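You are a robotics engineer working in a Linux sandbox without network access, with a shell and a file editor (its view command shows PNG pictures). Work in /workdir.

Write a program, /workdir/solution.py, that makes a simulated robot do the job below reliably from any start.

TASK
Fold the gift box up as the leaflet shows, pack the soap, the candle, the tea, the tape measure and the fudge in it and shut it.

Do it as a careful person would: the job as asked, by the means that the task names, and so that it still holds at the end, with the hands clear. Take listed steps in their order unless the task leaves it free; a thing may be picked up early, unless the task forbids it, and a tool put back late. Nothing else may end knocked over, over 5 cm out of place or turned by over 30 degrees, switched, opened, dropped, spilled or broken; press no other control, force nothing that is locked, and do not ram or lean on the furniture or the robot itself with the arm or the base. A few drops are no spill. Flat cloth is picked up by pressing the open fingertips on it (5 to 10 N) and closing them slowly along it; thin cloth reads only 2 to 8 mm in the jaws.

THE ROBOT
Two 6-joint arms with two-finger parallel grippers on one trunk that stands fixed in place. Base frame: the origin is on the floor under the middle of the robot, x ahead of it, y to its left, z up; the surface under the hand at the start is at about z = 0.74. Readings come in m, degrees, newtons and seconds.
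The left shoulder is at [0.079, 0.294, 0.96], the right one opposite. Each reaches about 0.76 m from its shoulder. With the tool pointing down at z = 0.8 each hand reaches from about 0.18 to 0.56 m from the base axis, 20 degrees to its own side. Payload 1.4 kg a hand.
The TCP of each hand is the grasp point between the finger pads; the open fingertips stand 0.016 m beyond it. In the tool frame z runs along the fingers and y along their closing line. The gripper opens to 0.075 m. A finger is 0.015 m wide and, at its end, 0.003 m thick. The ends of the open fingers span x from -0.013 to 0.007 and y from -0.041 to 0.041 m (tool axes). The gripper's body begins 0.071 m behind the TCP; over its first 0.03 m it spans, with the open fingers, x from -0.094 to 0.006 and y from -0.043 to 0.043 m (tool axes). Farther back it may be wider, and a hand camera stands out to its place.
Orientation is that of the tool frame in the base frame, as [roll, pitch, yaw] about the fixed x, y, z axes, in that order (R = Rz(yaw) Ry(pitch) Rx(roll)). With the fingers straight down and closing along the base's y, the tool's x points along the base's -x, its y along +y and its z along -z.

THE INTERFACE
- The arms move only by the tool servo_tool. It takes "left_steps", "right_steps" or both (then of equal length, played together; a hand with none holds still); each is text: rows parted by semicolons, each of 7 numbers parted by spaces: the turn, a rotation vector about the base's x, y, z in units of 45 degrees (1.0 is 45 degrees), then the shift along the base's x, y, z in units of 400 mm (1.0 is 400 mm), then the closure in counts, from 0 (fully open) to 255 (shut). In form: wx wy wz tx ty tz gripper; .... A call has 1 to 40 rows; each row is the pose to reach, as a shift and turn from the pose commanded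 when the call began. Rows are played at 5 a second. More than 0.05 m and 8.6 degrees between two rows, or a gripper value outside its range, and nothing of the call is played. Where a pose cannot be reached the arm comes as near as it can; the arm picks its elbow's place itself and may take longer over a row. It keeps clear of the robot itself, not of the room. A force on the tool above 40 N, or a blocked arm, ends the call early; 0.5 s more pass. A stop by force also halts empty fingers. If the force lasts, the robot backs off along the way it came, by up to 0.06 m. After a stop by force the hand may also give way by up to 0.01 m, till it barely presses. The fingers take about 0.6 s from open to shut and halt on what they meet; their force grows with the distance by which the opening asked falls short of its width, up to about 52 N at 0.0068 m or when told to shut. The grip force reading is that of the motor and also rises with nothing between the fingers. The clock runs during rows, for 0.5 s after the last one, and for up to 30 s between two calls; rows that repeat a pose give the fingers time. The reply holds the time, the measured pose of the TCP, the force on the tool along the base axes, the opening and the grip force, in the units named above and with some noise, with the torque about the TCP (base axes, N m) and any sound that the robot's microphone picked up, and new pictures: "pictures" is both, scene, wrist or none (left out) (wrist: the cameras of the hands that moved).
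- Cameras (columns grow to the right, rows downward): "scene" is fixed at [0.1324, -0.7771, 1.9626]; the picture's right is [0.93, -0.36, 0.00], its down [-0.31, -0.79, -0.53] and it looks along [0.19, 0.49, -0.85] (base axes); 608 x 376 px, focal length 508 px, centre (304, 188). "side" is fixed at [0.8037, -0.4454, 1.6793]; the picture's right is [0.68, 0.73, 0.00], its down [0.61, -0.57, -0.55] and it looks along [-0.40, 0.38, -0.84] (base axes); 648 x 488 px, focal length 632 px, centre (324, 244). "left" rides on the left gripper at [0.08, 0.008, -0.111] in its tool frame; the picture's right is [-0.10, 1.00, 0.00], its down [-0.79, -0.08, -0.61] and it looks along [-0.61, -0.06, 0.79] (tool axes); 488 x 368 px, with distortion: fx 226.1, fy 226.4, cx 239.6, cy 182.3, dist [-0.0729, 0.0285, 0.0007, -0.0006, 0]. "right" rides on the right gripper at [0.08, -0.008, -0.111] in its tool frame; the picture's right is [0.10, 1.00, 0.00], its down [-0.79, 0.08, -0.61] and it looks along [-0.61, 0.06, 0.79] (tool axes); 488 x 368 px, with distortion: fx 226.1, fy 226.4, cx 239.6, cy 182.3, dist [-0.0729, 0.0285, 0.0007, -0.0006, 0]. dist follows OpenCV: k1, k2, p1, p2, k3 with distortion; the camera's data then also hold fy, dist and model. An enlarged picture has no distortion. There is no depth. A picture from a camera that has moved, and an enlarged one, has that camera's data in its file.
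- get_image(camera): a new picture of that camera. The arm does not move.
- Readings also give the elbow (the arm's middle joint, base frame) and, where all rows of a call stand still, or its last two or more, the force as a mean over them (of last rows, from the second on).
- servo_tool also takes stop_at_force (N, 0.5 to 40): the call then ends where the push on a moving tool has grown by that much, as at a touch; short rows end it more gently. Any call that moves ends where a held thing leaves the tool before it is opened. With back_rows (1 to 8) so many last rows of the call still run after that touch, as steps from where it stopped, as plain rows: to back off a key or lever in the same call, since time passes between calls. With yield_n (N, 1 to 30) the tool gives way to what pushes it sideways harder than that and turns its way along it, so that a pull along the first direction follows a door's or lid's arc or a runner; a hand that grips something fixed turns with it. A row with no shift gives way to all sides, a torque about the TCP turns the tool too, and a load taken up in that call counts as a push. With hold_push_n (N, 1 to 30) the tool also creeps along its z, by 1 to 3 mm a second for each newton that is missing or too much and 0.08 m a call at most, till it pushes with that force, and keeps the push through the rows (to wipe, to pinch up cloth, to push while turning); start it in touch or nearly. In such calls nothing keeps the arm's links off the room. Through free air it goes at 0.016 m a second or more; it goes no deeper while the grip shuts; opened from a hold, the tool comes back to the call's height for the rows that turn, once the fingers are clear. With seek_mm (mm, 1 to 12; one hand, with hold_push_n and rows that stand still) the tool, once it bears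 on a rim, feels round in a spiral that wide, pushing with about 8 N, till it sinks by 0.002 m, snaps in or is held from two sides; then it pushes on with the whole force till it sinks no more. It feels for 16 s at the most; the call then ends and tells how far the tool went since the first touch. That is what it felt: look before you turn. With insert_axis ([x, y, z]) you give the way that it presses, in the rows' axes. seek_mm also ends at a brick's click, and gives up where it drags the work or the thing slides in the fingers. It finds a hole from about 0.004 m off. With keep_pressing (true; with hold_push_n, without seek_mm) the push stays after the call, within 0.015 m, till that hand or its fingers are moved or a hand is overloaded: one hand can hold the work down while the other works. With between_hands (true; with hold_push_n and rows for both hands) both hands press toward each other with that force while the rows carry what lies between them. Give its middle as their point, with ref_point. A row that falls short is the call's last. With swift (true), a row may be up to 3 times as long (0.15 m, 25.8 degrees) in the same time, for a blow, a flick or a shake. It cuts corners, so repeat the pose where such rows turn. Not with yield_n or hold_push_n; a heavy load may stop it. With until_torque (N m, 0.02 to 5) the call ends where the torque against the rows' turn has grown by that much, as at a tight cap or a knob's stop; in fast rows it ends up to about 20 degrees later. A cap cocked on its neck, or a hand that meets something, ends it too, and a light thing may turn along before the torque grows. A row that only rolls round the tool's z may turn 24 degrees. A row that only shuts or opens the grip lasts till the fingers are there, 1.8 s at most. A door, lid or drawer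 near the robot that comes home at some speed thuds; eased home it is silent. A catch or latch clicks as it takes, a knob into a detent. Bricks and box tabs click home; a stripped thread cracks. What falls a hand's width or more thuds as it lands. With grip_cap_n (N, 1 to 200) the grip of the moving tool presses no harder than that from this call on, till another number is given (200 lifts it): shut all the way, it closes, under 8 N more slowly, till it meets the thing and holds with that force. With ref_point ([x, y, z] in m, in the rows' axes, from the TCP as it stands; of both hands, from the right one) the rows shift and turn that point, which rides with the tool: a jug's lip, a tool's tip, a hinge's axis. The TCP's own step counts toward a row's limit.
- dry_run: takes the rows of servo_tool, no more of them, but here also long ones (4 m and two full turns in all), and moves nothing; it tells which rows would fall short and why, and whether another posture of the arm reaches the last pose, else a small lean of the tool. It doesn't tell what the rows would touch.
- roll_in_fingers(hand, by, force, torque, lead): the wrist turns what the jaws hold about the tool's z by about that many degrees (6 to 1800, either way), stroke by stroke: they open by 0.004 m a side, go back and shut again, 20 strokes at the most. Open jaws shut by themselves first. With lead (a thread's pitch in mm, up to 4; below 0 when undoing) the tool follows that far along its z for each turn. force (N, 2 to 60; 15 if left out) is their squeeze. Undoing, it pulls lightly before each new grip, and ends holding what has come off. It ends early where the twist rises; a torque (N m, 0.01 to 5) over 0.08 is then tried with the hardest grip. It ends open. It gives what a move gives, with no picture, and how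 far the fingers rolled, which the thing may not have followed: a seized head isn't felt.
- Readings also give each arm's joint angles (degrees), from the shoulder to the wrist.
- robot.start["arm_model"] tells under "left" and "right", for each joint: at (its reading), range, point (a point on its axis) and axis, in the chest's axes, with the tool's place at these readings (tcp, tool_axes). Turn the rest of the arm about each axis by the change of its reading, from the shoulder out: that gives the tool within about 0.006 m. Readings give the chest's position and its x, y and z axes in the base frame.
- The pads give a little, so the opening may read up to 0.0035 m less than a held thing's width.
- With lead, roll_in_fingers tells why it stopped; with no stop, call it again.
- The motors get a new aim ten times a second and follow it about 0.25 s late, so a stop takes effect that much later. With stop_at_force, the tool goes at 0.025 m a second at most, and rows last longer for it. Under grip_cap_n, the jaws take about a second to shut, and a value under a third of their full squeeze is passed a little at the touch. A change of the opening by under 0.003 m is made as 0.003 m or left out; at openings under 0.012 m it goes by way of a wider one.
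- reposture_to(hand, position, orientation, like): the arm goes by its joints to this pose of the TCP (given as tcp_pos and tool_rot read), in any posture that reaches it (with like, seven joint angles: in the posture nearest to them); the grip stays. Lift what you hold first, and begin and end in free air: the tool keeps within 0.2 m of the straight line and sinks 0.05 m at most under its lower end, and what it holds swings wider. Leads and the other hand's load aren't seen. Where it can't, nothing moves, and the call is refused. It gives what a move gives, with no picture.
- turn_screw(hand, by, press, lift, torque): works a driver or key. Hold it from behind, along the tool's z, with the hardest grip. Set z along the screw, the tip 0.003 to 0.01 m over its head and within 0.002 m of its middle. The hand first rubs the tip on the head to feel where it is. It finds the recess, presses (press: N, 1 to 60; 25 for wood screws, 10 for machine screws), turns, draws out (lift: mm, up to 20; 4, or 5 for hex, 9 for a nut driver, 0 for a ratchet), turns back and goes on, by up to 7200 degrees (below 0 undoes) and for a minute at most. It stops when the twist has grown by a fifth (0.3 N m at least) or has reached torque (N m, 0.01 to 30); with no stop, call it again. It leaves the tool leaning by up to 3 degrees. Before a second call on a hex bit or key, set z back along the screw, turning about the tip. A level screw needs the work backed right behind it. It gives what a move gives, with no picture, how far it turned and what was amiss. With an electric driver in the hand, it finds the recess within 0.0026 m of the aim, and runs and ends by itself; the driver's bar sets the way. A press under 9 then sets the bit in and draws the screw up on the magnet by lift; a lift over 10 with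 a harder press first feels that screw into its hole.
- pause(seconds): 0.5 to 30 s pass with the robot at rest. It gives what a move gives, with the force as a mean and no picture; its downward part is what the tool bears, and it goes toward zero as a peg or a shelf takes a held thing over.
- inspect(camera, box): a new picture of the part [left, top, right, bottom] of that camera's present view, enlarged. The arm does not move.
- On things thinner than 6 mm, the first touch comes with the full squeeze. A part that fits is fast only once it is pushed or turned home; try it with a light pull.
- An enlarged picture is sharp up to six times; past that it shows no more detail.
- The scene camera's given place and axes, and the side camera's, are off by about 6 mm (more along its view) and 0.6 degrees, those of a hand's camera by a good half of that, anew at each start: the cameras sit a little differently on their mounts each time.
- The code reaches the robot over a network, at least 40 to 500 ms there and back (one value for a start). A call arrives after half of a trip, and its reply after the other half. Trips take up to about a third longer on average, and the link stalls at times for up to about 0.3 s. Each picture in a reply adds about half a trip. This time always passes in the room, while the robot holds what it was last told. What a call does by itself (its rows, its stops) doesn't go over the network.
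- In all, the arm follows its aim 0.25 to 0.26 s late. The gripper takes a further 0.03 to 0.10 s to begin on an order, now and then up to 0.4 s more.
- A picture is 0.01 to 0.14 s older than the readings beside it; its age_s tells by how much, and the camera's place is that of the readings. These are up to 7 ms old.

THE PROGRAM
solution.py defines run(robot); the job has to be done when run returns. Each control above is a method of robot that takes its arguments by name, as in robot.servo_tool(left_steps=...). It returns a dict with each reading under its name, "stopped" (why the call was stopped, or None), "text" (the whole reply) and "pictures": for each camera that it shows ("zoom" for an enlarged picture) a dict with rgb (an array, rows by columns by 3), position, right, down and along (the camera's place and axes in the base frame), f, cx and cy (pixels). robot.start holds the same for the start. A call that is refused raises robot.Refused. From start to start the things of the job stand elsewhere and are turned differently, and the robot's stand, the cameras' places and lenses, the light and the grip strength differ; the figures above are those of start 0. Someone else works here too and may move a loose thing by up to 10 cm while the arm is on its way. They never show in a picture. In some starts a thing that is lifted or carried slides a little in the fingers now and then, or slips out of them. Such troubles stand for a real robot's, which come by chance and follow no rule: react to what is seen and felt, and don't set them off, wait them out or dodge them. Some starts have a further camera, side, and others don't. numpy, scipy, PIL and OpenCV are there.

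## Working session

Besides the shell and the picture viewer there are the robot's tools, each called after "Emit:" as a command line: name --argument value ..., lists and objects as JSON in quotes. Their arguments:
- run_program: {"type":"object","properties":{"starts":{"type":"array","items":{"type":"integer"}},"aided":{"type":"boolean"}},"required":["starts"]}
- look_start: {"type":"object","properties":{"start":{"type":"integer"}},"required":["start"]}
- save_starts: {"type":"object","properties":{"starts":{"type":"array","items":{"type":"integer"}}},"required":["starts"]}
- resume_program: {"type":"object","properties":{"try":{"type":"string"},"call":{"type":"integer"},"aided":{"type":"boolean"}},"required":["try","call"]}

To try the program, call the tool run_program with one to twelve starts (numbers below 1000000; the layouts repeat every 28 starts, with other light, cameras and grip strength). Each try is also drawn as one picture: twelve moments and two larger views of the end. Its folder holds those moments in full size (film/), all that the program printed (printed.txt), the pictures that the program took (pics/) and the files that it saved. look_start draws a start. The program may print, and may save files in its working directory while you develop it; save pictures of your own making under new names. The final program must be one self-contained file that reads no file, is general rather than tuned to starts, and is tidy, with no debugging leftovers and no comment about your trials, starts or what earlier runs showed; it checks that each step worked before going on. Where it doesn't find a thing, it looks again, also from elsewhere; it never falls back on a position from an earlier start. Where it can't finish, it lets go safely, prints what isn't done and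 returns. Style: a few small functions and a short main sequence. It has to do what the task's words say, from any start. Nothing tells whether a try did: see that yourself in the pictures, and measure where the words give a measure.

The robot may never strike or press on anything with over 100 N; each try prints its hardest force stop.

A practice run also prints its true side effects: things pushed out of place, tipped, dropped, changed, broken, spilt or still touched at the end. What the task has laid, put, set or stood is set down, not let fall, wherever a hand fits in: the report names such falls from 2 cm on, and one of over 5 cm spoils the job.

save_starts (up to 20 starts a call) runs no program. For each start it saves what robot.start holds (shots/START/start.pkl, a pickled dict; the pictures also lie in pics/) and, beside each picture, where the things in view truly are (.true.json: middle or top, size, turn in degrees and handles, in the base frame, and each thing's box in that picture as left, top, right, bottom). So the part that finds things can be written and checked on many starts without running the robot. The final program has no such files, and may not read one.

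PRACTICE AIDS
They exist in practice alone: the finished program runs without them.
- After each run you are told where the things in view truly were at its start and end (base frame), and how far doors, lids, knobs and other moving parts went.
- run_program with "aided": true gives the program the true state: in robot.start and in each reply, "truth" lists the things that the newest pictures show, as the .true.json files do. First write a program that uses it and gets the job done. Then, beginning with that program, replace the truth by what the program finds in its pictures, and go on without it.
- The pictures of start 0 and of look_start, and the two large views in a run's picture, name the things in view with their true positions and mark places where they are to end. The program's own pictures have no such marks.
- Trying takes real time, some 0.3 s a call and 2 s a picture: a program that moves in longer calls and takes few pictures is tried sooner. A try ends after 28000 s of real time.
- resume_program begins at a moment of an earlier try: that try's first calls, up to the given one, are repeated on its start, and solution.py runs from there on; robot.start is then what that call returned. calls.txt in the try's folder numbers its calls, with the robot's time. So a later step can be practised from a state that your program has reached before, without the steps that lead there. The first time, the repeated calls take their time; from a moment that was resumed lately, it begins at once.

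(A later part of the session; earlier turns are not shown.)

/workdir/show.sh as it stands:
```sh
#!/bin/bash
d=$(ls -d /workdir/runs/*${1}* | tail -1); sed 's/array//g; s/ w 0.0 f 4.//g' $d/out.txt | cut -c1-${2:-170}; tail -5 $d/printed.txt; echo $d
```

```bash
cd /workdir; cat dev/plan.py dev/slide.py dev/fold.py
```

```text
# ---------------------------------------------------------------- what is in the way

BOARD = np.array([[-.2, -.46, .83], [.187, .46, .9]])
SAFE = .085
TUCKED = np.radians([0, 0, 5, -35, 0, 0])


def hand_blocks(width):
    """The hand behind its fingertips, as blocks in their frame."""
    half = width / 2
    return np.array([[(-.055, -half - .02, -.086), (.006, half + .02, -.06)],
                     [(-.095, -max(.043, half + .03), -.116), (.006, max(.043, half + .03), -.086)],
                     [(-.076, -.031, -.215), (-.014, .031, -.116)],
                     [(.06, -.024, -.155), (.108, .024, -.115)]])


def hand_points(width):
    return np.array([corner for block in hand_blocks(width) for corner in itertools.product(*block.T)])


def outside(P, block):
    return norm(np.maximum(np.maximum(block[0] - P, P - block[1]), 0))


def arm_points(arm, q, width, as_read=False):
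    """Balls that stand for the fingertips, the hand and the arm up to its elbow: centres and radii."""
    F = frames(arm.hand, q) if as_read else [arm.stand @ T for T in frames(arm.hand, q + arm.offset)]
    hand = apply(F[5] @ FLANGE @ TIP, np.vstack([[(0, width / 2, -.01), (0, -width / 2, -.01)], hand_points(width)]))
    links = [apply(F[4], [(0, 0, 0), (.05, 0, 0), (0, 0, .074)]), apply(F[2], [(.18, 0, .06), (.1, 0, .06), (0, 0, 0)])]
    return np.concatenate([hand] + links, -2), np.r_[np.zeros(hand.shape[-2]), .04, .038, .05, .045, .045, .05]


def off_leaflet(job, P):
    u, v, z = np.moveaxis(apply(inv(job.leaflet), P), -1, 0)
    return np.maximum(abs(u) - job.leaflet_half, .3 * z - v)


def off_things(job, P):
    """How far points lie from the things on the table, where they are low enough to meet them."""
    gap = np.ones(P.shape[:-1])
    for name, T in job.things.items():
        gap = np.minimum(gap, norm(P[..., :2] - T[:2, 3]) - THINGS[name].radius)
    return np.where(P[..., 2] < .035, gap, 1)


def room(job, hand, q, width):
    """How far the arm keeps from the robot's board and the leaflet; below 0 too where it meets the table or a thing."""
    P, r = arm_points(job.arms[hand], q, width)
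    gap = (off_leaflet(job, P) - .015 - r).min(-1)
    near = (P[..., 0] - r).min(-1) < BOARD[1, 0] + .05
    gap[near] = np.minimum(gap[near], (outside(arm_points(job.arms[hand], q[near], width, True)[0], BOARD) - r).min(-1))
    gap[gap <= 0] = -1
    return np.where(((P[..., 2] - r)[..., 2:].min(-1) < .002) | (off_things(job, P[..., 2:-6, :]).min(-1) < 0), -1, gap)


def between_arms(job, q):
    (A, ra), (B, rb) = (arm_points(job.arms[hand], q[hand], job.arms[hand].width) for hand in SIDE)
    return (norm(A[..., :, None, :] - B[..., None, :, :]) - ra[:, None] - rb).min((-1, -2))


def ease(job, hand, T, width=.03, force=0):
    """How freely the arm takes these poses and presses down there: the degrees left to its joints, or 2 mm of room for each."""
    q = job.arms[hand].solve(T)
    score = leeway(q)
    able = score > 0
    score[able] = np.minimum(score[able], room(job, hand, q[able], width) / .002 + 4)
    if force:
        give, strain = giving(hand, q[able], down(force))
        score[able] = np.minimum(score[able], np.minimum(leeway(q[able] + give) + 2, 60 * (1.1 - strain)))
    return score


def clear_of_box(T, width, points):
    P = apply(inv(T), points)
    return min(outside(P, block).min() for block in hand_blocks(width))


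def travel(job, hand, T, width=None, height=SAFE):
    """Go by the joints to a pose in free air, high over the table on the way and tucked in if need be."""
    arm = job.arms[hand]
    start, end = arm.solve(arm.goal), arm.solve(T)
    width = arm.width if width is None else width
    routes = []
    for via in ([], [np.r_[(start[0] + end[0]) / 2, TUCKED[1:]]], [np.r_[start[0], TUCKED[1:]], np.r_[end[0], TUCKED[1:]]]):
        stops = [start] + via + [end]
        Q = np.vstack([start] + [np.linspace(a, b, 2 + int(abs(b - a).max() / .1))[1:] for a, b in zip(stops, stops[1:])])
        for _ in range(12):
            P, r = arm_points(arm, Q, WIDE)
            Q[(P[..., 2] - r).min(-1) < height, 1] -= .025
        other = job.arms[OTHER[hand]]
        gap = np.minimum(room(job, hand, Q, WIDE), between_arms(job, {hand: Q, other.hand: other.q}) - .02)
        routes.append((min(gap.min(), gap[0], gap[-1], .03) - min(gap[0], gap[-1], .03) - .002 * len(via), Q))
    Q = max(routes, key=lambda route: route[0])[1]
    arm.trim = FREE
    job.play(hand, [(P, width, FREE) for P in arm.place(Q)] + [(T, width, FREE)])


def rest(job, hand):
    arm = job.arms[hand]
    if arm.push.any():
        back_off(job, hand)
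    T = arm.place(np.r_[SIDE[hand] * np.radians(60), TUCKED[1:]])
    if apart(T, arm.goal)[0] > .01:
        travel(job, hand, T)


def back_off(job, hand, width=None, by=0.):
    """Let off any push, open the jaws so far, draw them back and lift them over the box."""
    arm = job.arms[hand]
    width = arm.width if width is None else width
    easing = [(arm.goal, arm.width, arm.push * part) for part in (.6, .3, 0)] + [(arm.goal, width, FREE)]
    out = arm.goal @ shift(z=-by)
    above = shift(z=max(0, .07 - out[2, 3] + width / 2 * abs(out[2, 1]))) @ out
    job.play(hand, easing + job.line(hand, out, above, step=.015, width=width), grip_cap_n=200)


@contextlib.contextmanager
def attempt(job, hand):
    """Try a move on the box. If the robot is stopped in it, lift the hands clear. Then see what it did."""
    try:
        yield
    except Trouble as trouble:
        log('trying again:', trouble)
        for own, arm in job.arms.items():
            if arm.goal[2, 3] < .065:
                back_off(job, own, min(WIDE, job.opening(own) + .015))
    look_at_box(job, hand)


def upright(hand, p, yaw=None, lean=0., most=35, steady=False):
    """Fingers down on points p, leaning back toward the shoulder as far as the reach asks for; if steady, alike along a track."""
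    d = p[..., :2] - SHOULDER[hand][:2]
    way = np.degrees(np.arctan2(d[..., 1], d[..., 0]))
    lean = np.clip((norm(d) - .43 + .5 * p[..., 2]) * 250, lean, most)
    lean = lean.max(0) if steady else lean
    return pose(p) @ spin('z', way) @ spin('y', -lean) @ spin('z', 0 if yaw is None else yaw - way) @ DOWN


# ---------------------------------------------------------------- where to have the box for a step


class Way:
    """One way to do a step: a hand, its key poses for any box poses, and the box's points that need the table under them."""

    def __init__(self, hand, poses, width=.03, cost=0., rests=(BALANCE,), forces=(), **how):
        self.hand, self.width, self.cost, self.rests, self.forces = hand, width, cost, rests, forces
        self.poses = poses if callable(poses) else lambda B: B[..., None, :, :] @ poses
        self.__dict__.update(how)

    def score(self, job, B):
        score = np.full(len(B), 20.)
        able = apply(B, self.rests)[..., 0].min(-1) > job.edge + .025
        for T, force in itertools.zip_longest(np.moveaxis(self.poses(B), 1, 0), self.forces):
            score[able] = np.minimum(score[able], ease(job, self.hand, T[able], self.width, force))
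            able &= score > 0
        return np.where(able, score - self.cost, -99)


def best(job, ways):
    scores = [way.score(job, job.box[None])[0] for way in ways]
    return ways[np.argmax(scores)], max(scores)


def on_the_way(A, B, n=8, part=1):
    """Box poses from A to each of B, turning about the box's balance point."""
    t = np.linspace(0, part, n + 1)
    a, b = apply(A, BALANCE), apply(B, BALANCE)[..., None, :]
    p = a + t[:, None] * (b - a)
    return planar(p[..., 0], p[..., 1], heading(A) + t * wrap(heading(B) - heading(A))[..., None]) @ shift(y=-BALANCE[1])


def lies_well(job, B):
    P = apply(B, rim(job.angles, .06))
    return ((apply(B, BALANCE)[..., 0] > job.edge + .045) & (off_leaflet(job, P).min(-1) > .03)
            & (off_things(job, P * (1, 1, 0)).min(-1) > .015) & (P[..., 0].min(-1) > .08) & (abs(P[..., 1]).max(-1) < job.half_table))


def find_spot(job, steps):
    """The box pose near the present one that suits all these steps best, as do the poses round it, and how well."""
    x, y, turn = np.meshgrid(job.edge + np.arange(.04, .33, .015), np.arange(-.3, .31, .02), job.square + np.arange(-80, 81, 8))
    B = planar(x.ravel(), y.ravel(), turn.ravel()) @ shift(y=-BALANCE[1])
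    score = np.where(lies_well(job, B), 12., -99)
    for ways in steps:
        left = score > 0
        score[left] = np.minimum(score[left], np.max([way.score(job, B[left]) for way in ways], 0))
    around = minimum_filter(score.clip(-3).reshape(x.shape), footprint=generate_binary_structure(3, 1)).ravel()
    score = np.where(score > 0, (score + around) / 2, -99)
    far = norm(apply(B, BALANCE) - apply(job.box, BALANCE)) + abs(wrap(heading(B) - heading(job.box))) * .003
    top = np.argsort(20 * far - score)[:200]
    k = top[np.argmax((score - 20 * far)[top] - 50 * ~lies_well(job, on_the_way(job.box, B[top])[:, 3:]).all(-1))]
    return B[k], score[k]


# ---------------------------------------------------------------- sliding the box about

SLACK = .012
PRESS_POINTS = ([('base', x, y) for x in (-.04, 0, .04) for y in (-.045, 0, .045)]
                + [('LID', x, y) for x in (-.04, 0, .04) for y in (.03, .085, .13)]
                + [(name, x, .025) for name in ('FW', 'IW', 'LF') for x in (-.045, .045)])


def press_points(job):
    """Points of the box that lie flat on the table, in its frame."""
    frames = folded(job.angles)
    return np.array([apply(frames[name], (x, y, CARD / 2)) for name, x, y in PRESS_POINTS if frames[name][2, 2] > .998])


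def plan_drag(job, path):
    """A point for each hand to press on, and how many poses of the path they can lead the box through."""
    points = press_points(job)
    P = apply(path, points)
    raised = rim(job.angles)
    raised = raised[raised[:, 2] > .012]
    able, q = {}, {}
    for hand, arm in job.arms.items():
        T = upright(hand, P, most=40, steady=True)
        q[hand] = arm.solve(T)
        able[hand] = np.minimum(ease(job, hand, T, 0, 15), ease(job, hand, shift(z=.06) @ T, 0)) - 99 * (P[..., 0] < job.edge + .02)
        if len(raised):
            able[hand] -= 99 * np.array([[clear_of_box(tip, 0, apply(B, raised)) < .008 for tip in tips] for B, tips in zip(path, T)])
    gap = between_arms(job, {'left': q['left'][:, :, None], 'right': q['right'][:, None]})
    score = np.minimum(np.minimum(able['left'][:, :, None], able['right'][:, None]), (gap - .03) / .003)
    span = norm(points[:, None] - points)
    score = np.minimum.accumulate(score - 99 * (span < .15))
    n = (score > 1).sum(0)
    i, j = np.unravel_index(np.argmax(10 * n + .5 * np.where(score > 1, score, 10).min(0).clip(0, 10) + 12 * span.clip(0, .3)), n.shape)
    return {'left': points[i], 'right': points[j]}, n[i, j]


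def drag(job, tracks, force=16):
    """Press shut fingertips on something flat and lead them along their tracks: they grip it better than the table does."""
    poses = {hand: upright(hand, P, most=40, steady=True) for hand, P in tracks.items()}
    for hand in sorted(poses, key=lambda hand: apart(job.arms[hand].goal, poses[hand][0])[0]):
        travel(job, hand, shift(z=.07) @ poses[hand][0], 0)
        job.move(hand, shift(z=.008) @ poses[hand][0], step=.02)
    paths = {}
    for hand, T in poses.items():
        way = np.gradient(tracks[hand], axis=0)
        pulls = np.c_[.47 * force * way / (norm(way)[:, None] + .0005), 0 * way]
        paths[hand] = ([(T[0], 0, down(force) * part) for part in (0, 0, .3, .6, 1, 1)]
                       + [(P, 0, down(force) + pull) for P, pull in zip(T, pulls)] + [(T[-1], 0, down(force) + pulls[-1])] * 2
                       + [(T[-1], 0, down(force) * part) for part in (1, .6, .3, 0)]
                       + [(shift(z=z) @ T[-1], 0, FREE) for z in (.01, .03, .05, .07)])
    job.play_together(paths)


def slide_box(job, spot):
    """Slide the box toward the spot with both hands, as far as one hold goes."""
    path = on_the_way(job.box, spot, 10)
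    points, n = plan_drag(job, path)
    log('drag %d/11 by' % n, *[I_(p[:2] * 1000) for p in points.values()])
    if n < 2:
        raise Trouble('no hold to slide the box by')
    for hand in SIDE:
        rest(job, hand)
    far = max(norm(apply(path[n - 1], p) - apply(path[0], p)) for p in points.values())
    path, job.box = on_the_way(job.box, path[n - 1], 3 + int(far / .008), 1 + SLACK / (far + .003)), path[n - 1]
    with attempt(job, 'left'):
        drag(job, {hand: apply(path, p) for hand, p in points.items()})


def arrange(job, steps, later=()):
    """Have the box where these steps can be done, if possible the later ones too, and return the way for each."""
    spot = None
    for _ in range(7):
        ways, scores = zip(*(best(job, ways) for ways in steps()))
        if min(scores) > (5 if spot is None else 2):
            return ways
        if spot is None:
            spot, score = find_spot(job, steps() + list(later))
            if score < 7:
                spot, score = find_spot(job, steps())
            log('spot %s %.0f score %.1f (here %.1f)' % (spot[:2, 3].round(3), heading(spot), score, min(scores)))
            if score < min(scores) + 2 and min(scores) > 0:
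                return ways
            if score < 0:
                break
        slide_box(job, spot)
    raise Trouble('found no place for the box that suits the next step')


# ---------------------------------------------------------------- folding a panel up between the fingers

BEND = {'RS': 156, 'LS': 156, 'IW': 178, 'FW': 92, 'RLW': 160, 'LLW': 160, 'LF': 160}
STANDS = {'RS': 79, 'LS': 79, 'IW': 88, 'FW': 40, 'RLW': 84, 'LLW': 84, 'LF': 84}


def unit(degrees):
    return np.array([0, np.cos(np.radians(degrees)), np.sin(np.radians(degrees))])


def tilt(job, name):
    return job.angles[name] + job.angles['WT'] * (name == 'IW')


def tilted(name, angle):
    """The angles of the creases that bend when a panel is tilted so far; the inner wall has two."""
    return {'WT': angle / 2, 'IW': angle / 2} if name == 'IW' else {name: angle}


class Straddle:
    """The hand astride a crease, closing across it. Points are in the crease's frame, with y outward and z up."""

    def __init__(self, job, name, along, flip, slant):
        self.name, self.angles = name, dict(job.angles)
        self.crease = folded({**job.angles, **tilted(name, 0)})[next(iter(tilted(name, 0)))] @ shift(along)
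        self.turn = spin('z', 90 - 90 * flip) @ spin('y', -slant)

    def edge(self, angle):
        """The panel's outermost edge: its free one, or the front wall's top, from which the inner wall stands off."""
        if self.name == 'FW':
            return WIDTH['FW'] * unit(angle) + WIDTH['WT'] * unit(angle + self.angles['WT']) + CARD / 2 * unit(angle)
        return (self.name == 'IW') * WIDTH['WT'] * unit(angle / 2) + WIDTH[self.name] * unit(angle) + CARD / 2 * unit(angle - 90)

    def jaws(self, B, inner, lean, opening, *forces):
        """Pose, opening and push, given the inner fingertip's place and the lean toward the inside."""
        H = B @ self.crease
        T = H @ pose(inner + opening / 2 * unit(lean) + (0, 0, .003 * max(0, unit(lean)[2]))) @ spin('x', 180 + lean) @ self.turn
        return T, opening, FREE + wrench(T, *((apply(H, p), H[:3, :3] @ f) for p, f in forces))


class Stroke(Straddle):
    """One fingertip holds the card down inside a crease, while the other finger brings the panel up and over.

    The panel's edge cannot slide on the pad until it stands steeply to the closing line, so at first the
    hand rolls with it. A flat panel thus rises only a little; the next stroke gets farther round it."""

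    def __init__(self, job, name, along, flip, slant, most):
        super().__init__(job, name, along, flip, slant)
        self.start = tilt(job, name)
        self.flat = self.edge(self.start)[2] < .0045
        inside = .012 if self.flat else np.clip(.068 - self.edge(self.start)[1], .012, WIDTH[name] + .003)
        self.inner = np.array([0, -inside, CARD / 2])
        self.steps, most = [], min(most, 30 if self.flat else 90)
        grip = 0 if self.flat else (self.edge(self.start) - self.inner)[2]
        for angle in np.arange(self.start, BEND[name] + 1, 3.5):
            span = self.edge(angle) - self.inner
            rolling = np.degrees(np.arctan2(span[2], span[1]) - np.arcsin(min(1, grip / norm(span))))
            if (rolling > most + 1 and angle - most < 58) or (angle - 90 > most and inside * unit(most)[2] < .019):
                break
            self.steps.append((angle, min(most, max(rolling, angle - 85))))

    def touch(self, angle, lean):
        """Where the outer finger meets the panel."""
        beyond = (self.edge(angle) - self.inner) @ unit(lean + 90) / (unit(angle) @ unit(lean + 90))
        return self.edge(angle) - unit(angle) * (beyond if angle - 90 > lean else 0)

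    def row(self, B, angle, lean, opening=None, share=0, force=23):
        """The outer tip may take a share of the force that holds the card down."""
        outer, bend = self.touch(angle, lean), min(1, (angle - self.start) / 12)
        lift = CREASE / norm(outer) * bend * unit(angle + 90) - (0, 0, share)
        return self.jaws(B, self.inner, lean, opening or (outer - self.inner) @ unit(lean), (outer, lift), (self.inner, (0, -2 * bend, -force) - lift))


def strokes(job, name):
    ways, card = [], rim(job.angles, without=[name, 'IW', 'WT'])
    span = {'RS': .06, 'LS': .06, 'IW': 0, 'FW': 0}.get(name, .03)
    for along, flip, slant, most in itertools.product(np.arange(-span, span + .001, .03), (1, -1), (-12, 0, 12), (38, 30)):
        stroke = Stroke(job, name, along if span else -.008 * flip, flip, slant, most)
        first, last = (stroke.row(np.eye(4), *stroke.steps[k], WIDE)[0] for k in (0, -1))
        keys = np.array([first, stroke.row(np.eye(4), *stroke.steps[-1])[0], shift(z=.06) @ first, last @ shift(z=-.04)])
        if min(clear_of_box(T, width, card) for T, width in zip(keys, (WIDE, .03, WIDE, WIDE))) > .005:
            cost = abs(along) * 30 + abs(slant) * .2 + (38 - most) * .5
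            rests = apply(stroke.crease, [stroke.inner, stroke.edge(0) * stroke.flat])
            ways += [Way(hand, keys, .07, cost, rests, [21, 15], stroke=stroke) for hand in SIDE]
    return ways


def make_stroke(job, name, way):
    hand, stroke, B = way.hand, way.stroke, job.box
    first, last = stroke.steps[0], stroke.steps[-1]
    rows = [stroke.row(B, *step) for step in stroke.steps]
    T, _, push = stroke.row(B, *first, WIDE, 8 * stroke.flat)
    rest(job, OTHER[hand])
    travel(job, hand, shift(z=.07) @ T, WIDE, height=.06)
    job.move(hand, shift(z=.009) @ T, step=.012)
    job.settle(hand)
    job.move(hand, T, step=.003, hold=1)
    job.press(hand, push)
    note(job, 'pressed %s inside %.0f to %.0f lean %.0f' % (name, -1000 * stroke.inner[1], *last))
    tight, cap = (.014, 18) if stroke.flat else (.003, 14 if last[0] < 135 else 20)
    closing = [stroke.row(B, *first, width, 3 * stroke.flat) for width in np.linspace(WIDE, rows[0][1] + .002, 4)]
    job.play(hand, closing + [(closing[-1][0], rows[0][1] - tight, closing[-1][2])] * (5 if stroke.flat else 2), grip_cap_n=cap)
    if job.opening(hand) < rows[0][1] - .01:
        raise Trouble('the finger missed the edge')
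    job.play(hand, [(T, width - tight, push) for T, width, push in rows[1:] + rows[-1:] * 4], pictures='wrist')
    note(job, 'top')
    job.angles.update(tilted(name, .62 * (last[0] - 12 * len(tilted(name, 0)))))
    job.play(hand, [stroke.row(B, *last, width, force=20) for width in np.r_[np.arange(rows[-1][1], WIDE, .004), WIDE]])
    back_off(job, hand, WIDE, .04)


def fold_up(job, name):
    for _ in range(12):
        if tilt(job, name) > STANDS[name]:
            return
        way, = arrange(job, lambda: [strokes(job, name)])
        with attempt(job, way.hand):
            make_stroke(job, name, way)
    raise Trouble('the %s does not stay up' % name)
```

```bash
cd /workdir; cat dev/tray.py dev/pack.py dev/job.py dev/dbg.py dev/aid.py tmp/e.py; cat tmp/lib.py; cat dev/fake.py
```

```text
# ---------------------------------------------------------------- ears and front wall: one hand works, one holds the box down


EAR_BEND = 150


def pins(hand, places):
    def way(x, y):
        poses = lambda B: upright(hand, apply(B, [(x, y, CARD), (x, y, .07)]), None, 4, 14)
        return Way(hand, poses, .06, abs(x) * 40, [(x, y, 0)], [14])
    return [way(x, y) for x, y in places]


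def pin(job, ways, work, poses, force):
    """Hold the box down with open fingertips, as far from the working hand as need be."""
    q = job.arms[work].solve(poses)

    def worth(way):
        T = way.poses(job.box)[0]
        gap = between_arms(job, {work: q, way.hand: job.arms[way.hand].solve(T)}).min()
        return min(way.score(job, job.box[None])[0], 12) - 400 * max(0, .05 - gap) - 30 * norm(T[:2, 3] - poses[0, :2, 3]), gap
    way = max(ways, key=worth)
    T, above = way.poses(job.box)
    note(job, 'pin at %s: %s' % (way.rests, np.round(worth(way), 3)))
    travel(job, way.hand, above, .06)
    job.move(way.hand, shift(z=.01) @ T, step=.02)
    job.move(way.hand, T, step=.004)
    job.press(way.hand, down(force))


def ear_hold(job, name, flip, angles):
    """Poses that hold an ear by its faces from above, its side wall upright."""
    side = PANELS[name][0]
    E = np.array([folded({**job.angles, side: 90, name: angle})[name] for angle in angles])
    return planar(*apply(E, (0, .044, 0))[:, :2].T, np.degrees(np.arctan2(flip * E[:, 1, 1], flip * E[:, 0, 1]))) @ shift(z=.025) @ DOWN


def ear_steps(job, name):
    hand = job.front if name[1] == 'F' else OTHER[job.front]
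    ways = []
    for flip in (1, -1):
        T = ear_hold(job, name, flip, (job.angles[name], 50, 100, EAR_BEND, 90))
        ways.append(Way(hand, np.r_[T, shift(z=.045) @ T[[0, -1]]], .03, flip=flip))
    places = itertools.product((-.03, 0, .03), (.06, .116, .17, .21) if name[1] == 'F' else (-.06, -.116, -.17))
    return [ways, pins(OTHER[hand], places)]


def turn_ear(job, name, way):
    hand = way.hand
    T = ear_hold(job, name, way.flip, np.r_[np.arange(job.angles[name], EAR_BEND, 6), [EAR_BEND] * 10, np.linspace(EAR_BEND, 96, 10)])
    T = job.box @ T
    if not job.arms[OTHER[hand]].push.any():
        rest(job, hand)
        pin(job, ear_steps(job, name)[1], hand, T, 14)
    top = apply(job.box @ folded(job.angles)[name], (0, .044, 0))
    top = 2 * top - apply(job.box @ folded({**job.angles, PANELS[name][0]: 90})[name], (0, .044, 0))
    over = pose((*top[:2], .025), T[0, :3, :3])
    travel(job, hand, shift(z=.05) @ over, .065)
    job.move(hand, over, step=.015)
    job.play(hand, [(between(over, T[0], t), .065 * (1 - t), FREE) for t in (.2, .4, .6, .8, 1, 1, 1, 1, 1, 1)], grip_cap_n=20)
    note(job, 'holds ' + name)
    job.play(hand, [(P, 0, FREE) for P in T[:-10]], pictures='wrist'); note(job, 'top')
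    job.play(hand, [(P, 0, FREE) for P in T[-10:]])
    job.angles[name] = 88
    back_off(job, hand, .035)


def fold_ear(job, name, then=None):
    for _ in range(4):
        if job.angles[name] > 80:
            return
        way = arrange(job, lambda: ear_steps(job, name), ear_steps(job, then) if then else [])[0]
        with attempt(job, way.hand):
            turn_ear(job, name, way)
    raise Trouble('the ear %s does not stay in' % name)


def fold_ears(job):
    for first, second in (('RFE', 'LFE'), ('RBE', 'LBE')):
        fold_ear(job, first, second)
        fold_ear(job, second)
        for hand in SIDE:
            rest(job, hand)


def roll_rows(job, B, flip, slant):
    """The outer finger pushes the front wall upright; the inner one then wipes the inner wall down over the ears."""
    hand = Straddle(job, 'FW', -.008 * flip, flip, slant)

    def row(outer, lean, opening, inward=0, downward=0):
        inner = outer - opening * unit(lean)
        return hand.jaws(B, inner, lean, opening, (outer, (0, -inward, 0)), (inner, (0, 0, -downward)))
    start = hand.edge(job.angles['FW']) + .011 * unit(-20) - .018 * unit(70)
    rows = [row(start + back * unit(70), -20, WIDE) for back in (.06, .045, .03, .015, 0)]
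    for angle in np.linspace(job.angles['FW'] - 10, 90, 10):
        rows.append(row(.034 * unit(angle) + CARD / 2 * unit(angle - 90), -20, WIDE, 10 * np.clip((angle - job.angles['FW']) / 30, 0, 1)))
    keys = np.array([(.034, -20, WIDE, 10, 0), (.034, -20, .046, 10, 0), (.032, -10, .038, 8, 6), (.028, 0, .03, 6, 10),
                     (.02, 2, .025, 4, 10), (.015, 3, .018, 3, 8), (.015, 3, .008, 3, 8)])
    wiping = np.vstack([np.linspace(a, b, 4)[1:] for a, b in zip(keys, keys[1:])])
    return rows, [row(np.array([0, CARD / 2, z]), *more) for z, *more in wiping]


def roll_steps(job):
    ways = []
    for flip, slant in itertools.product((1, -1), (-15, 0, 15)):
        raising, wiping = roll_rows(job, np.eye(4), flip, slant)
        keys = [wiping[-1][0], raising[0][0], raising[5][0], raising[-1][0], shift(z=.06) @ wiping[-1][0]]
        ways.append(Way(job.front, np.array(keys), .06, abs(slant) * .2, [(0, -.085, 0)], [12], how=(flip, slant)))
    return [ways, pins(OTHER[job.front], itertools.product((-.03, 0, .03), (.06, .116, .17)))]


def roll_front(job, way):
    hand = way.hand
    raising, wiping = roll_rows(job, job.box, *way.how)
    rest(job, hand)
    pin(job, roll_steps(job)[1], hand, np.array([row[0] for row in raising + wiping]), 18)
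    travel(job, hand, raising[0][0], WIDE)
    job.play(hand, raising, grip_cap_n=30, pictures='wrist'); note(job, 'raised'); fixed_view(job, at=(0, -.08, .03))
    for k in range(0, len(wiping), 3):
        job.play(hand, wiping[k:k + 3], pictures='wrist'); note(job, 'wiping'); fixed_view(job, at=(0, -.08, .03))
    job.grip(hand, 0, 5, grip_cap_n=200, pictures='wrist'); note(job, 'squeezed')
    job.press(hand, down(20))
    job.grip(hand, 0, 2, pictures='wrist'); note(job, 'pushed')
    back_off(job, hand, .03)
    back_off(job, OTHER[hand])


def lock_front(job):
    for _ in range(2):
        if tilt(job, 'IW') > 165:
            return
        fold_up(job, 'IW')
        fold_up(job, 'FW')
        checkpoint(job, 'FW')
        way = arrange(job, lambda: roll_steps(job))[0]
        with attempt(job, way.hand):
            roll_front(job, way)
    raise Trouble('the inner wall does not click in')


# ---------------------------------------------------------------- moving the things

LOW_HOLD = .007


def grips(name, slants, skews=(0,), shifts=(0,)):
    """Fingertip poses in a thing's frame, across its narrow side, and how much each is worth less."""
    turn, slant, skew, back = (a.ravel() for a in np.meshgrid(np.arange(0, 360, THINGS[name].alike), slants, skews, shifts))
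    G = spin('z', turn) @ shift(-back, 0, LOW_HOLD + abs(slant) * 1e-4) @ spin('z', skew) @ spin('y', -slant) @ DOWN
    return G, abs(slant) * .1 + abs(skew) * .2 + back * 200


def free_of_others(job, name, T, width):
    """Whether the fingers, open so wide, miss the other things."""
    P = apply(T, [(x, y * (width / 2 + .004), 0) for x in (-.015, .006) for y in (1, -1)])
    free = np.ones(T.shape[:-2], bool)
    for other, place in job.things.items():
        if other != name:
            free &= (abs(apply(inv(place), P)[..., :2]) > np.array([THINGS[other].length, THINGS[other].width]) / 2 + .002).any(-1).all(-1)
    return free


def plan_carry(job, name, places, worth, G, cost):
    """The best hand, grip and place to take a thing to, with its score."""
    found = []
    for hand in SIDE:
        T = job.things[name] @ G
        pick = np.minimum(ease(job, hand, T, WIDE), ease(job, hand, T @ shift(z=-.05), WIDE)) - 10 * ~free_of_others(job, name, T, .07)
        for k in np.flatnonzero(pick > 1):
            put = np.minimum(ease(job, hand, places @ G[k], .06), ease(job, hand, shift(z=.06) @ places @ G[k], .06))
            score = np.where(put > 3, np.minimum(np.minimum(put, pick[k]), 12) - cost[k] + worth, -99)
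            found.append((score.max(), hand, G[k], places[score.argmax()]))
    return max(found, key=lambda f: f[0], default=(-99, None, None, None))


def pick_up(job, name, hand, G):
    T = job.things[name] @ G
    job.move(hand, T @ shift(z=-.045), step=.02, width=WIDE)
    job.move(hand, T, step=.01, hold=1)
    job.grip(hand, 0, 7, grip_cap_n=THINGS[name].squeeze)
    note(job, 'picked ' + name)
    return job.opening(hand) > THINGS[name].width - .008


def parking(job, name):
    """Places at the table's ends, and what each is worth."""
    x, y, turn = (a.ravel() for a in np.meshgrid(job.edge + np.arange(.065, .34, .015), [.5, .53, .56], np.arange(-60, 300, 30)))
    y = y * np.sign(job.things[name][1, 3])
    P = planar(x, y, turn)
    free = off_leaflet(job, P[:, :3, 3]) > .1
    for other, place in job.things.items():
        if other != name and abs(place[1, 3]) > .4:
            free &= norm(P[:, :2, 3] - place[:2, 3]) > .095
    way = np.degrees(np.arctan2(abs(y) - .3, x - .06)) * np.sign(y)
    return P[free], (40 * (abs(y) - .53) - 30 * (x - job.edge) - .05 * abs(wrap(turn - way, 180)))[free]


def park(job, name):
    score, hand, G, place = plan_carry(job, name, *parking(job, name), *grips(name, (-10, 0, 10, 20, 30, 40, 48), (-25, 0, 25), (0, .012)))
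    if score < -50:
        raise Trouble('the %s is out of reach' % name)
    rest(job, OTHER[hand])
    travel(job, hand, job.things[name] @ G @ shift(z=-.08), WIDE)
    if pick_up(job, name, hand, G):
        job.move(hand, shift(z=.03) @ job.arms[hand].goal, step=.015)
        travel(job, hand, shift(z=.03) @ place @ G, height=.04)
        job.move(hand, shift(z=-.001) @ place @ G, step=.008, hold=1)
        job.things[name] = place
    job.grip(hand, WIDE, 3, grip_cap_n=200)
    job.move(hand, job.arms[hand].goal @ shift(z=-.06), step=.02)
    look_at_box(job, hand)


def clear_table(job):
    for _ in range(10):
        near = [name for name, T in job.things.items() if abs(T[1, 3]) < .485]
        if not near:
            return
        park(job, max(near, key=lambda name: abs(job.things[name][1, 3])))


class Job(Rig):
    """The robot, and what it knows of the table and all that is on it."""

    def __init__(self, robot):
        super().__init__(robot)
        self.angles = dict.fromkeys(PANELS, 0.)
        self.things = {}


import pickle, base64, time
np.set_printoptions(precision=4, suppress=True, linewidth=170)
_LOG = open('out.txt', 'w')
_N = [0]
def log(*a):
    print(*a, file=_LOG, flush=True)
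def box_pose(truth):
    b = [t for t in truth if t['name'] == 'gift box']
    return planar(*b[0]['centre'][:2], b[0]['yaw']) if b else None
def short(n):
    return ''.join(w[0] for w in n.split()).upper() if n not in ('lid',) else 'LID'
def true_angles(r):
    return {short(t['name'][9:]): round(t['now'], 1) for t in r.get('truth', []) if 'now' in t}
def cal8(g):
    x = np.array([0.01322, 0.00102, -0.00486, 0.0014, -0.02191, 0.00088, -0.01167, 0.00363, 0.00643, 0.0281, 0.00969, -0.00982, -0.00143, -0.00138, -0.01006, -0.0001, 0.00406, 0.00419, -0.01617, 0.00846, 0.00167, 0.05641, 0.02362, 0.02681, -0.0016, -0.00121, 0.00245, -0.00284, 0.00526, 0.0042])
    for h, k in (('left', 6), ('right', 18)):
        a = g.arms[h]
        a.stand = pose((0, 0, .22)) @ twist(x[:6]) @ pose((0, 0, -.96)); a.offset = x[k:k + 6]; a.goal = a.tip()
I_ = lambda v: ','.join('%.0f' % x for x in v)
_A = {}
def changed(g):
    new = {k: v for k, v in true_angles(g.now).items() if abs(v - _A.get(k, 0)) > 1}
    _A.update(new)
    return ' '.join('%s=%.0f' % kv for kv in sorted(new.items()))
def note(g, tag=''):
    B = g.box; t = box_pose(g.now.get('truth', []))
    b = '' if t is None else 'box ' + I_(np.r_[(inv(B) @ t)[:2, 3] * 1000, heading(inv(B) @ t)])
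    log('[%d %.0fs]' % (_N[0], g.now['time_s']), tag, changed(g), '|', b,
        *['| %s %s d %s F %s w %.1f f %.0f' % (h[0], I_((inv(B) @ a.tip())[:3, 3] * 1000), I_(B[:3, :3].T @ (a.tip() - a.goal)[:3, 3] * 1000), I_(B[:3, :3].T @ g.now[h + '_wrist_force']),
          g.now[h + '_grip_width'] * 1000, g.now[h + '_grasp_force']) for h, a in g.arms.items() if a.goal[2, 3] < .11])
_SH = []
def closeup(g, h, w=60, c=(240, 160)):
    z = g.robot.inspect(camera=h, box=[c[0] - w, c[1] - w * 3 // 4, c[0] + w, c[1] + w * 3 // 4])
    add_shot(z['pictures']['zoom']['rgb'][::-1, ::-1])
def fixed_view(g, cam='side', at=(0, 0, .02), w=70):
    p = g.robot.start['pictures'].get(cam) or g.robot.get_image(camera=cam)['pictures'][cam]
    X = np.array([p['right'], p['down'], p['along']]) @ (apply(g.box, at) + (0, 0, .74) - p['position'])
    c = (p['cx'] + p['f'] * X[0] / X[2], p['cy'] + p['f'] * X[1] / X[2])
    z = g.robot.inspect(camera=cam, box=[int(v) for v in (c[0] - w, c[1] - w * 3 // 4, c[0] + w, c[1] + w * 3 // 4)])
    add_shot(z['pictures']['zoom']['rgb']); return z
def add_shot(im, n=4):
    im = cv2.resize(np.ascontiguousarray(im), (400, 300), interpolation=cv2.INTER_AREA)
    im = (255 * (im / 255.) ** .7).astype(np.uint8).copy()
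    cv2.putText(im, str(len(_SH)), (4, 16), 0, .6, (255, 255, 0), 2)
    _SH.append(im); S = _SH + [0 * im] * (-len(_SH) % n)
    cv2.imwrite('sheet.png', np.vstack([np.hstack(S[i:i + n]) for i in range(0, len(S), n)])[..., ::-1])
class Counted:
    def __init__(self, robot):
        self.robot, self.start, self.Refused = robot, robot.start, robot.Refused
    def __getattr__(self, name):
        def call(**k):
            _N[0] += 1
            r = getattr(self.robot, name)(**k)
            for l in r.get('text', '').split('\n'):
                if not l.startswith(('time_s', 'left_', 'right_', 'chest', 'left joints', 'right joints', 'truth', 'stops so far')) and l.strip() and name in ('servo_tool', 'pause'): log('  NOTE', _N[0], l[:200])
            return r
        return call
def checkpoint(g, name, say=1):
    d = {k: v for k, v in g.__dict__.items() if k not in ('robot', 'now', 'arms', 'pics')}
    pickle.dump((_N[0], d, {h: a.__dict__ for h, a in g.arms.items()}), open('cp_%s.pkl' % name, 'wb'))
    if say: log('CHECKPOINT', name, _N[0])
def restore(g, blob):
    _N[0], d, arms = pickle.loads(base64.b64decode(blob))
    g.__dict__.update(d)
    for h, a in arms.items(): g.arms[h].__dict__.update(a if 'way' in a else dict(a, way=np.sign(a['lead']), lead=np.sign(a['lead'])))
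def stages(robot, steps):
    r = Counted(robot)
    if RESUME and 'left_joint angles' not in r.start: r.start = r.pause(seconds=.5); extra = 1
    else: extra = 0
    g = Job(r)
    if RESUME:
        restore(g, RESUME[1]); _N[0] += extra; steps = steps[[n for n, _ in steps].index(RESUME[0]) + 1:]
    try:
        for name, step in steps:
            step(g); checkpoint(g, name)
    except Trouble as e:
        log('TROUBLE', e); note(g)


def use_truth(job, r):
    B = box_pose(r.get('truth', []))
    if B is not None: job.box = B
    job.angles.update(true_angles(r))
    for t in r.get('truth', []):
        if t['name'] in THINGS: job.things[t['name']] = planar(*t['centre'][:2], t['yaw'])
def look_at_box(job, hand):
    r = job.robot.servo_tool(**{hand + '_steps': '0 0 0 0 0 0 %d' % round(255 * (1 - job.arms[hand].width / .075))}, pictures='scene')
    job.take(r); note(job, 'look'); use_truth(job, r); checkpoint(job, str(_N[0]), 0)
def aided_start(job):
    cal8(job); use_truth(job, job.robot.start)
    job.edge, job.half_table, job.leaflet, job.leaflet_half = .255, .6, planar(.68, -.12, -95), .22
    job.square = 180 if abs(heading(job.box)) > 90 else 0
    job.front = 'left' if job.square else 'right'
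def peek(job, hand, tag):
    r = job.robot.get_image(camera=hand)
    log('   ', tag, ' '.join('%s=%.0f' % kv for kv in sorted(true_angles(r).items()) if abs(kv[1]) > 1))
def run(robot):
    stages(robot, [('start', aided_start), ('clear', clear_table), ('LS', lambda j: fold_up(j,'LS')), ('RS', lambda j: fold_up(j,'RS')), ('ears', fold_ears),
      ('IW', lambda j: fold_up(j,'IW')), ('FW', lambda j: fold_up(j,'FW')), ('front', lock_front)])
import sys, pickle, re, json, glob, numpy as np
sys.path.insert(0, '/workdir/dev')
_src = ''.join(open('/workdir/' + p).read() for p in open('/workdir/parts.txt').read().split() if p != 'tmp/e.py').replace("open('out.txt', 'w')", "sys.stdout")
exec(compile(_src, 'solution', 'exec'))
from fake import Fake
def fake_job(n, things=False):
    job = Job(Fake(n)); aided_start(job)
    for a in job.arms.values(): a.stand, a.offset = shift(z=-.74), np.zeros(6)
    if not things: job.things = {}
    return job
"""Kinematic stand-in for dry checks: python3 dev/fake.py START"""
import sys, pickle, json, glob, os, runpy, numpy as np
sys.path.insert(0, '/workdir/dev')
from kin import *
class Fake:
    class Refused(Exception): pass
    def __init__(self, n):
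        self.start = pickle.load(open('/workdir/shots/%d/start.pkl' % n, 'rb'))
        tr = {t['name']: t for f in glob.glob('/workdir/shots/%d/pics/*.true.json' % n) for t in json.load(open(f))['things']}
        self.now = dict(self.start); self.start['truth'] = list(tr.values())
        self.T = {h: fk(h, joints(h, self.start)) for h in SIDE}; self.calls = 0
    def servo_tool(self, **k):
        self.calls += 1
        r = dict(self.now, stopped=None, text='')
        for h in SIDE:
            if h + '_steps' in k:
                rows = np.array([x.split() for x in k[h + '_steps'].split(';')], float)
                for x in rows:
                    T = pose(self.T[h][:3, 3] + .4 * x[3:6], Rotation.from_rotvec(x[:3] * np.pi / 4).as_matrix() @ self.T[h][:3, :3])
                    if leeway(ik(h, T)) < .01: print('call', self.calls, h, 'leeway', round(leeway(ik(h, T)), 1), T[:3, 3].round(3), np.degrees(ik(h, T)).round())
                self.T[h] = T; q = np.degrees(ik(h, T)); s = SIDE[h]
                r[h + '_joint angles'] = [-s * q[0], q[1], 0, q[2] + 90, q[3] + 90, s * q[4] + 90, s * q[5]]
                r[h + '_grip_width'] = max(.06 if k.get("grip_cap_n", 99) < 19 else .003, .075 * (1 - rows[-1, 6] / 255)); r['time_s'] += .2 * len(rows) + .8
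        self.now = r
        return r
    def inspect(self, **k): return {'pictures': {'zoom': self.start['pictures']['left']}}
    def dry_run(self, **k): return {'text': 'every row is in reach'}
    def get_image(self, camera): return {'pictures': {camera: self.start['pictures'][camera]}}
    def pause(self, seconds): self.now['time_s'] += seconds; return dict(self.now)
if __name__ == '__main__':
    os.makedirs('/tmp/fk', exist_ok=True); os.chdir('/tmp/fk')
    f = Fake(int(sys.argv[1]))
    runpy.run_path('/workdir/solution.py')['run'](f)
    print('ok', f.calls)
```

Emit:
resume_program --try "runs/050_start8" --call 310 --aided true

```text
start 8: the program ran to its end; ended at 1032 s after 132 calls; force stops 0; side effects: none; picture: runs/051_start8/film.png
truly, at the start (base frame, m): gift box middle [0.424, 0.001, 0.741], turned -173.0 degrees; soap middle [0.319, 0.248, 0.75], turned 177.0 degrees; gift box inside top [0.424, -0.001, 0.743], turned -173.0 degrees; candle middle [0.412, 0.268, 0.75], turned 73.0 degrees; tea middle [0.542, 0.242, 0.75], turned -84.0 degrees; tape measure middle [0.35, -0.38, 0.749], turned 42.0 degrees; fudge middle [0.391, -0.501, 0.75], turned 57.0 degrees; gift box right lid wing middle [0.353, -0.241, 0.741], turned to 0.0 degrees (shut 90.0, open 0.0); gift box right back ear middle [0.329, -0.128, 0.741], turned to 0.0 degrees (shut 90.0, open 0.0); gift box lid middle [0.453, -0.224, 0.741], turned to 0.0 degrees (shut 90.0, open 0.0); gift box back wall middle [0.439, -0.114, 0.741], turned to -0.0 degrees (shut 90.0, open 0.0); gift box right side middle [0.313, -0.013, 0.741], turned to 0.0 degrees (shut 90.0, open 0.0); gift box lid flap middle [0.467, -0.33, 0.741], turned to 0.0 degrees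 (shut 90.0, open 0.0); gift box left lid wing middle [0.554, -0.214, 0.741], turned to 0.0 degrees (shut 90.0, open 0.0); gift box left back ear middle [0.549, -0.099, 0.741], turned to 0.0 degrees (shut 90.0, open 0.0); gift box left side middle [0.534, 0.016, 0.741], turned to 0.0 degrees (shut 90.0, open 0.0)
truly, at the end (base frame, m): gift box middle [0.396, 0.03, 0.741], turned -167.0 degrees; soap middle [0.402, 0.567, 0.75], turned -150.0 degrees; gift box inside top [0.397, 0.028, 0.743], turned -167.0 degrees; candle middle [0.313, 0.562, 0.75], turned 29.0 degrees; tea middle [0.493, 0.563, 0.75], turned 31.0 degrees; tape measure middle [0.47, -0.558, 0.749], turned -31.0 degrees; fudge middle [0.391, -0.501, 0.75], turned 57.0 degrees; gift box right front ear middle [0.316, 0.106, 0.77], turned to 82.2 degrees (shut 90.0, open 0.0); gift box front wall middle [0.37, 0.143, 0.742], turned to 0.0 degrees (shut 90.0, open 0.0); gift box left front ear middle [0.434, 0.132, 0.769], turned to 85.2 degrees (shut 90.0, open 0.0); gift box wall top middle [0.364, 0.17, 0.742], turned to 5.5 degrees (shut 90.0, open 0.0); gift box inner wall middle [0.358, 0.197, 0.745], turned to 2.0 degrees (shut 90.0, open 0.0); gift box right side middle [0.308, 0.01, 0.766], turned to 81.1 degrees (shut 90.0, open 0.0); gift box left side middle [0.483, 0.05, 0.766], turned to 84.5 degrees (shut 90.0, open 0.0); gift box right back ear middle [0.355, -0.074, 0.77], turned to 82.1 degrees (shut 90.0, open 0.0); gift box left back ear middle [0.477, -0.046, 0.768], turned to 81.8 degrees (shut 90.0, open 0.0)
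truly, parts that move: gift box right lid wing turns from 90 (shut) to 0 (open) degrees: 0 at the start, 0 to 0.4 on the way, 0.4 at the end; gift box right back ear turns from 90 (shut) to 0 (open) degrees: 0 at the start, -2 to 148.6 on the way, 82.1 at the end; gift box lid turns from 90 (shut) to 0 (open) degrees: 0 at the start, 0 to 7.6 on the way, -0 at the end; gift box back wall turns from 90 (shut) to 0 (open) degrees: -0 at the start, -9.1 to 0.3 on the way, 0 at the end; gift box right side turns from 90 (shut) to 0 (open) degrees: 0 at the start, 0 to 89.5 on the way, 81.1 at the end; gift box lid flap turns from 90 (shut) to 0 (open) degrees: 0 at the start, 0 to 0.4 on the way, 0.3 at the end; gift box left lid wing turns from 90 (shut) to 0 (open) degrees: 0 at the start, 0 to 0.6 on the way, 0.6 at the end; gift box left back ear turns from 90 (shut) to 0 (open) degrees: 0 at the start, -9 to 149.2 on the way, 81.8 at the end
```

```bash
cd /workdir; ./show.sh "" 150 | head -120
```

```text
[316 783s] pressed IW inside 12 to 42 lean 30 LBE=82 LFE=85 LS=84 RBE=83 RFE=82 RS=81 | box 0,0,0 | l -3,-170,-2 d 5,-4,-3 F -0,-1,26 w 74.9 f 0
[318 789s] top IW=16 LFE=101 LS=86 WT=22 | box -0,-2,1 | l -6,-162,14 d 2,-6,-6 F 6,-5,21 w 49.9 f 1
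[321 794s] look IW=1 LFE=85 LS=84 WT=5 | box -1,1,0 | l -6,-144,90 d 2,-2,2 F -1,-1,-1 w 74.9 f 0
[327 804s] pressed IW inside 12 to 41 lean 29  | box 0,0,0 | l -4,-169,1 d 4,-3,-3 F -1,-2,26 w 74.6 f 0
[329 814s] top IW=16 LFE=92 LS=85 WT=20 | box 0,1,0 | l -6,-159,13 d 2,-2,-7 F 1,-3,21 w 49.3 f 1
[332 820s] look IW=2 LFE=85 WT=5 | box -2,8,0 | l -7,-142,89 d 1,-0,0 F -1,-0,-1 w 74.6 f 0
[338 829s] pressed IW inside 13 to 56 lean 38  | box 0,0,0 | l -1,-171,-1 d 7,-6,-4 F -1,-1,25 w 74.6 f 0
[340 836s] top LFE=99 LS=92 | box -0,-1,0 | l -1,-149,21 d 7,3,-3 F 6,-5,25 w 60.2 f 0
[343 841s] look LFE=85 LS=84 | box -0,-1,0 | l 0,-131,99 d -0,2,6 F 0,-0,-0 w 74.2 f 0
[349 850s] pressed IW inside 13 to 56 lean 38  | box 0,0,0 | l 1,-172,-3 d 9,-7,-6 F 1,-3,28 w 74.2 f 0
[351 857s] top LFE=98 LS=92 | box 0,0,0 | l -0,-149,22 d 8,3,-2 F 6,-5,26 w 60.2 f 0
[354 862s] look LFE=85 LS=84 | box -1,0,0 | l -0,-132,97 d -1,1,4 F -1,1,-1 w 73.9 f 0
[360 872s] pressed IW inside 13 to 56 lean 38  | box 0,0,0 | l -1,-171,-1 d 7,-6,-4 F -0,-1,26 w 73.9 f 0
[362 878s] top LFE=98 LS=92 | box 0,0,0 | l 0,-149,21 d 8,3,-3 F 7,-6,24 w 60.2 f 0
[365 883s] look LFE=85 LS=84 | box -1,0,0 | l 0,-136,97 d -0,-3,4 F 0,-1,-0 w 74.9 f 0
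[371 893s] pressed IW inside 13 to 56 lean 38  | box 0,0,0 | l -0,-171,-1 d 8,-6,-4 F -0,-2,27 w 74.6 f 0
[373 899s] top LFE=98 LS=92 | box 0,0,0 | l 0,-149,21 d 8,4,-3 F 7,-7,25 w 60.2 f 0
[376 904s] look LFE=85 LS=84 | box 0,0,0 | l 2,-132,97 d 1,1,4 F -0,-1,-0 w 73.9 f 0
[382 914s] pressed IW inside 13 to 56 lean 38  | box 0,0,0 | l 1,-171,-0 d 9,-6,-3 F -0,-1,25 w 73.9 f 0
[384 920s] top LFE=98 LS=92 | box 0,0,0 | l 1,-148,21 d 9,4,-3 F 6,-6,24 w 60.2 f 0
[387 925s] look LFE=85 LS=84 | box 0,0,0 | l 1,-135,99 d 1,-2,6 F -0,1,-1 w 73.9 f 0
[393 935s] pressed IW inside 13 to 56 lean 38  | box 0,0,0 | l -1,-173,-0 d 7,-7,-3 F 1,1,26 w 73.9 f 0
[395 941s] top LFE=98 LS=92 | box 0,0,0 | l 0,-149,21 d 8,4,-3 F 6,-5,23 w 59.8 f 0
[398 947s] look LFE=85 LS=84 | box -1,0,0 | l 2,-135,99 d 2,-2,6 F 1,-1,-1 w 74.9 f 0
[404 956s] pressed IW inside 13 to 56 lean 38  | box 0,0,0 | l 2,-173,-2 d 10,-7,-5 F -1,-1,27 w 74.6 f 0
[406 963s] top LFE=98 LS=92 | box -0,-1,0 | l 1,-149,21 d 9,3,-3 F 6,-6,26 w 60.2 f 0
[409 968s] look LFE=85 LS=84 | box 0,0,0 | l 1,-134,98 d 0,-0,5 F -0,-0,-1 w 74.9 f 0
[415 978s] pressed IW inside 13 to 56 lean 38  | box 0,0,0 | l -1,-169,0 d 7,-4,-3 F 1,-1,26 w 74.9 f 0
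[417 984s] top LFE=100 LS=92 | box -0,-1,0 | l -1,-148,21 d 7,5,-3 F 6,-5,24 w 60.5 f 0
[420 989s] look LFE=85 LS=84 | box -1,-1,0 | l 0,-132,98 d -0,1,5 F 1,0,-2 w 74.2 f 0
[426 999s] pressed IW inside 13 to 56 lean 38  | box 0,0,0 | l -1,-170,-0 d 7,-5,-3 F -0,-1,25 w 74.2 f 0
[428 1005s] top LFE=99 LS=92 | box 0,0,0 | l -1,-148,21 d 7,5,-3 F 6,-6,24 w 59.5 f 0
[431 1010s] look LFE=85 LS=84 | box 0,0,0 | l 2,-130,102 d 1,3,9 F 1,-1,-1 w 74.2 f 0
[437 1020s] pressed IW inside 13 to 56 lean 38  | box 0,0,0 | l 2,-172,-3 d 10,-7,-6 F 1,-2,26 w 74.2 f 0
[439 1026s] top LFE=98 LS=92 | box 0,0,0 | l 0,-148,20 d 8,4,-4 F 6,-6,25 w 59.5 f 0
[442 1032s] look LFE=85 LS=84 | box 0,0,0 | l 2,-133,99 d 1,0,6 F 0,-1,-1 w 74.6 f 0
TROUBLE the IW does not stay up
[442 1032s]   | box 0,0,0 | l 2,-133,99 d 1,0,6 F 0,-1,-1 w 74.6 f 0
/workdir/runs/051_start8
```

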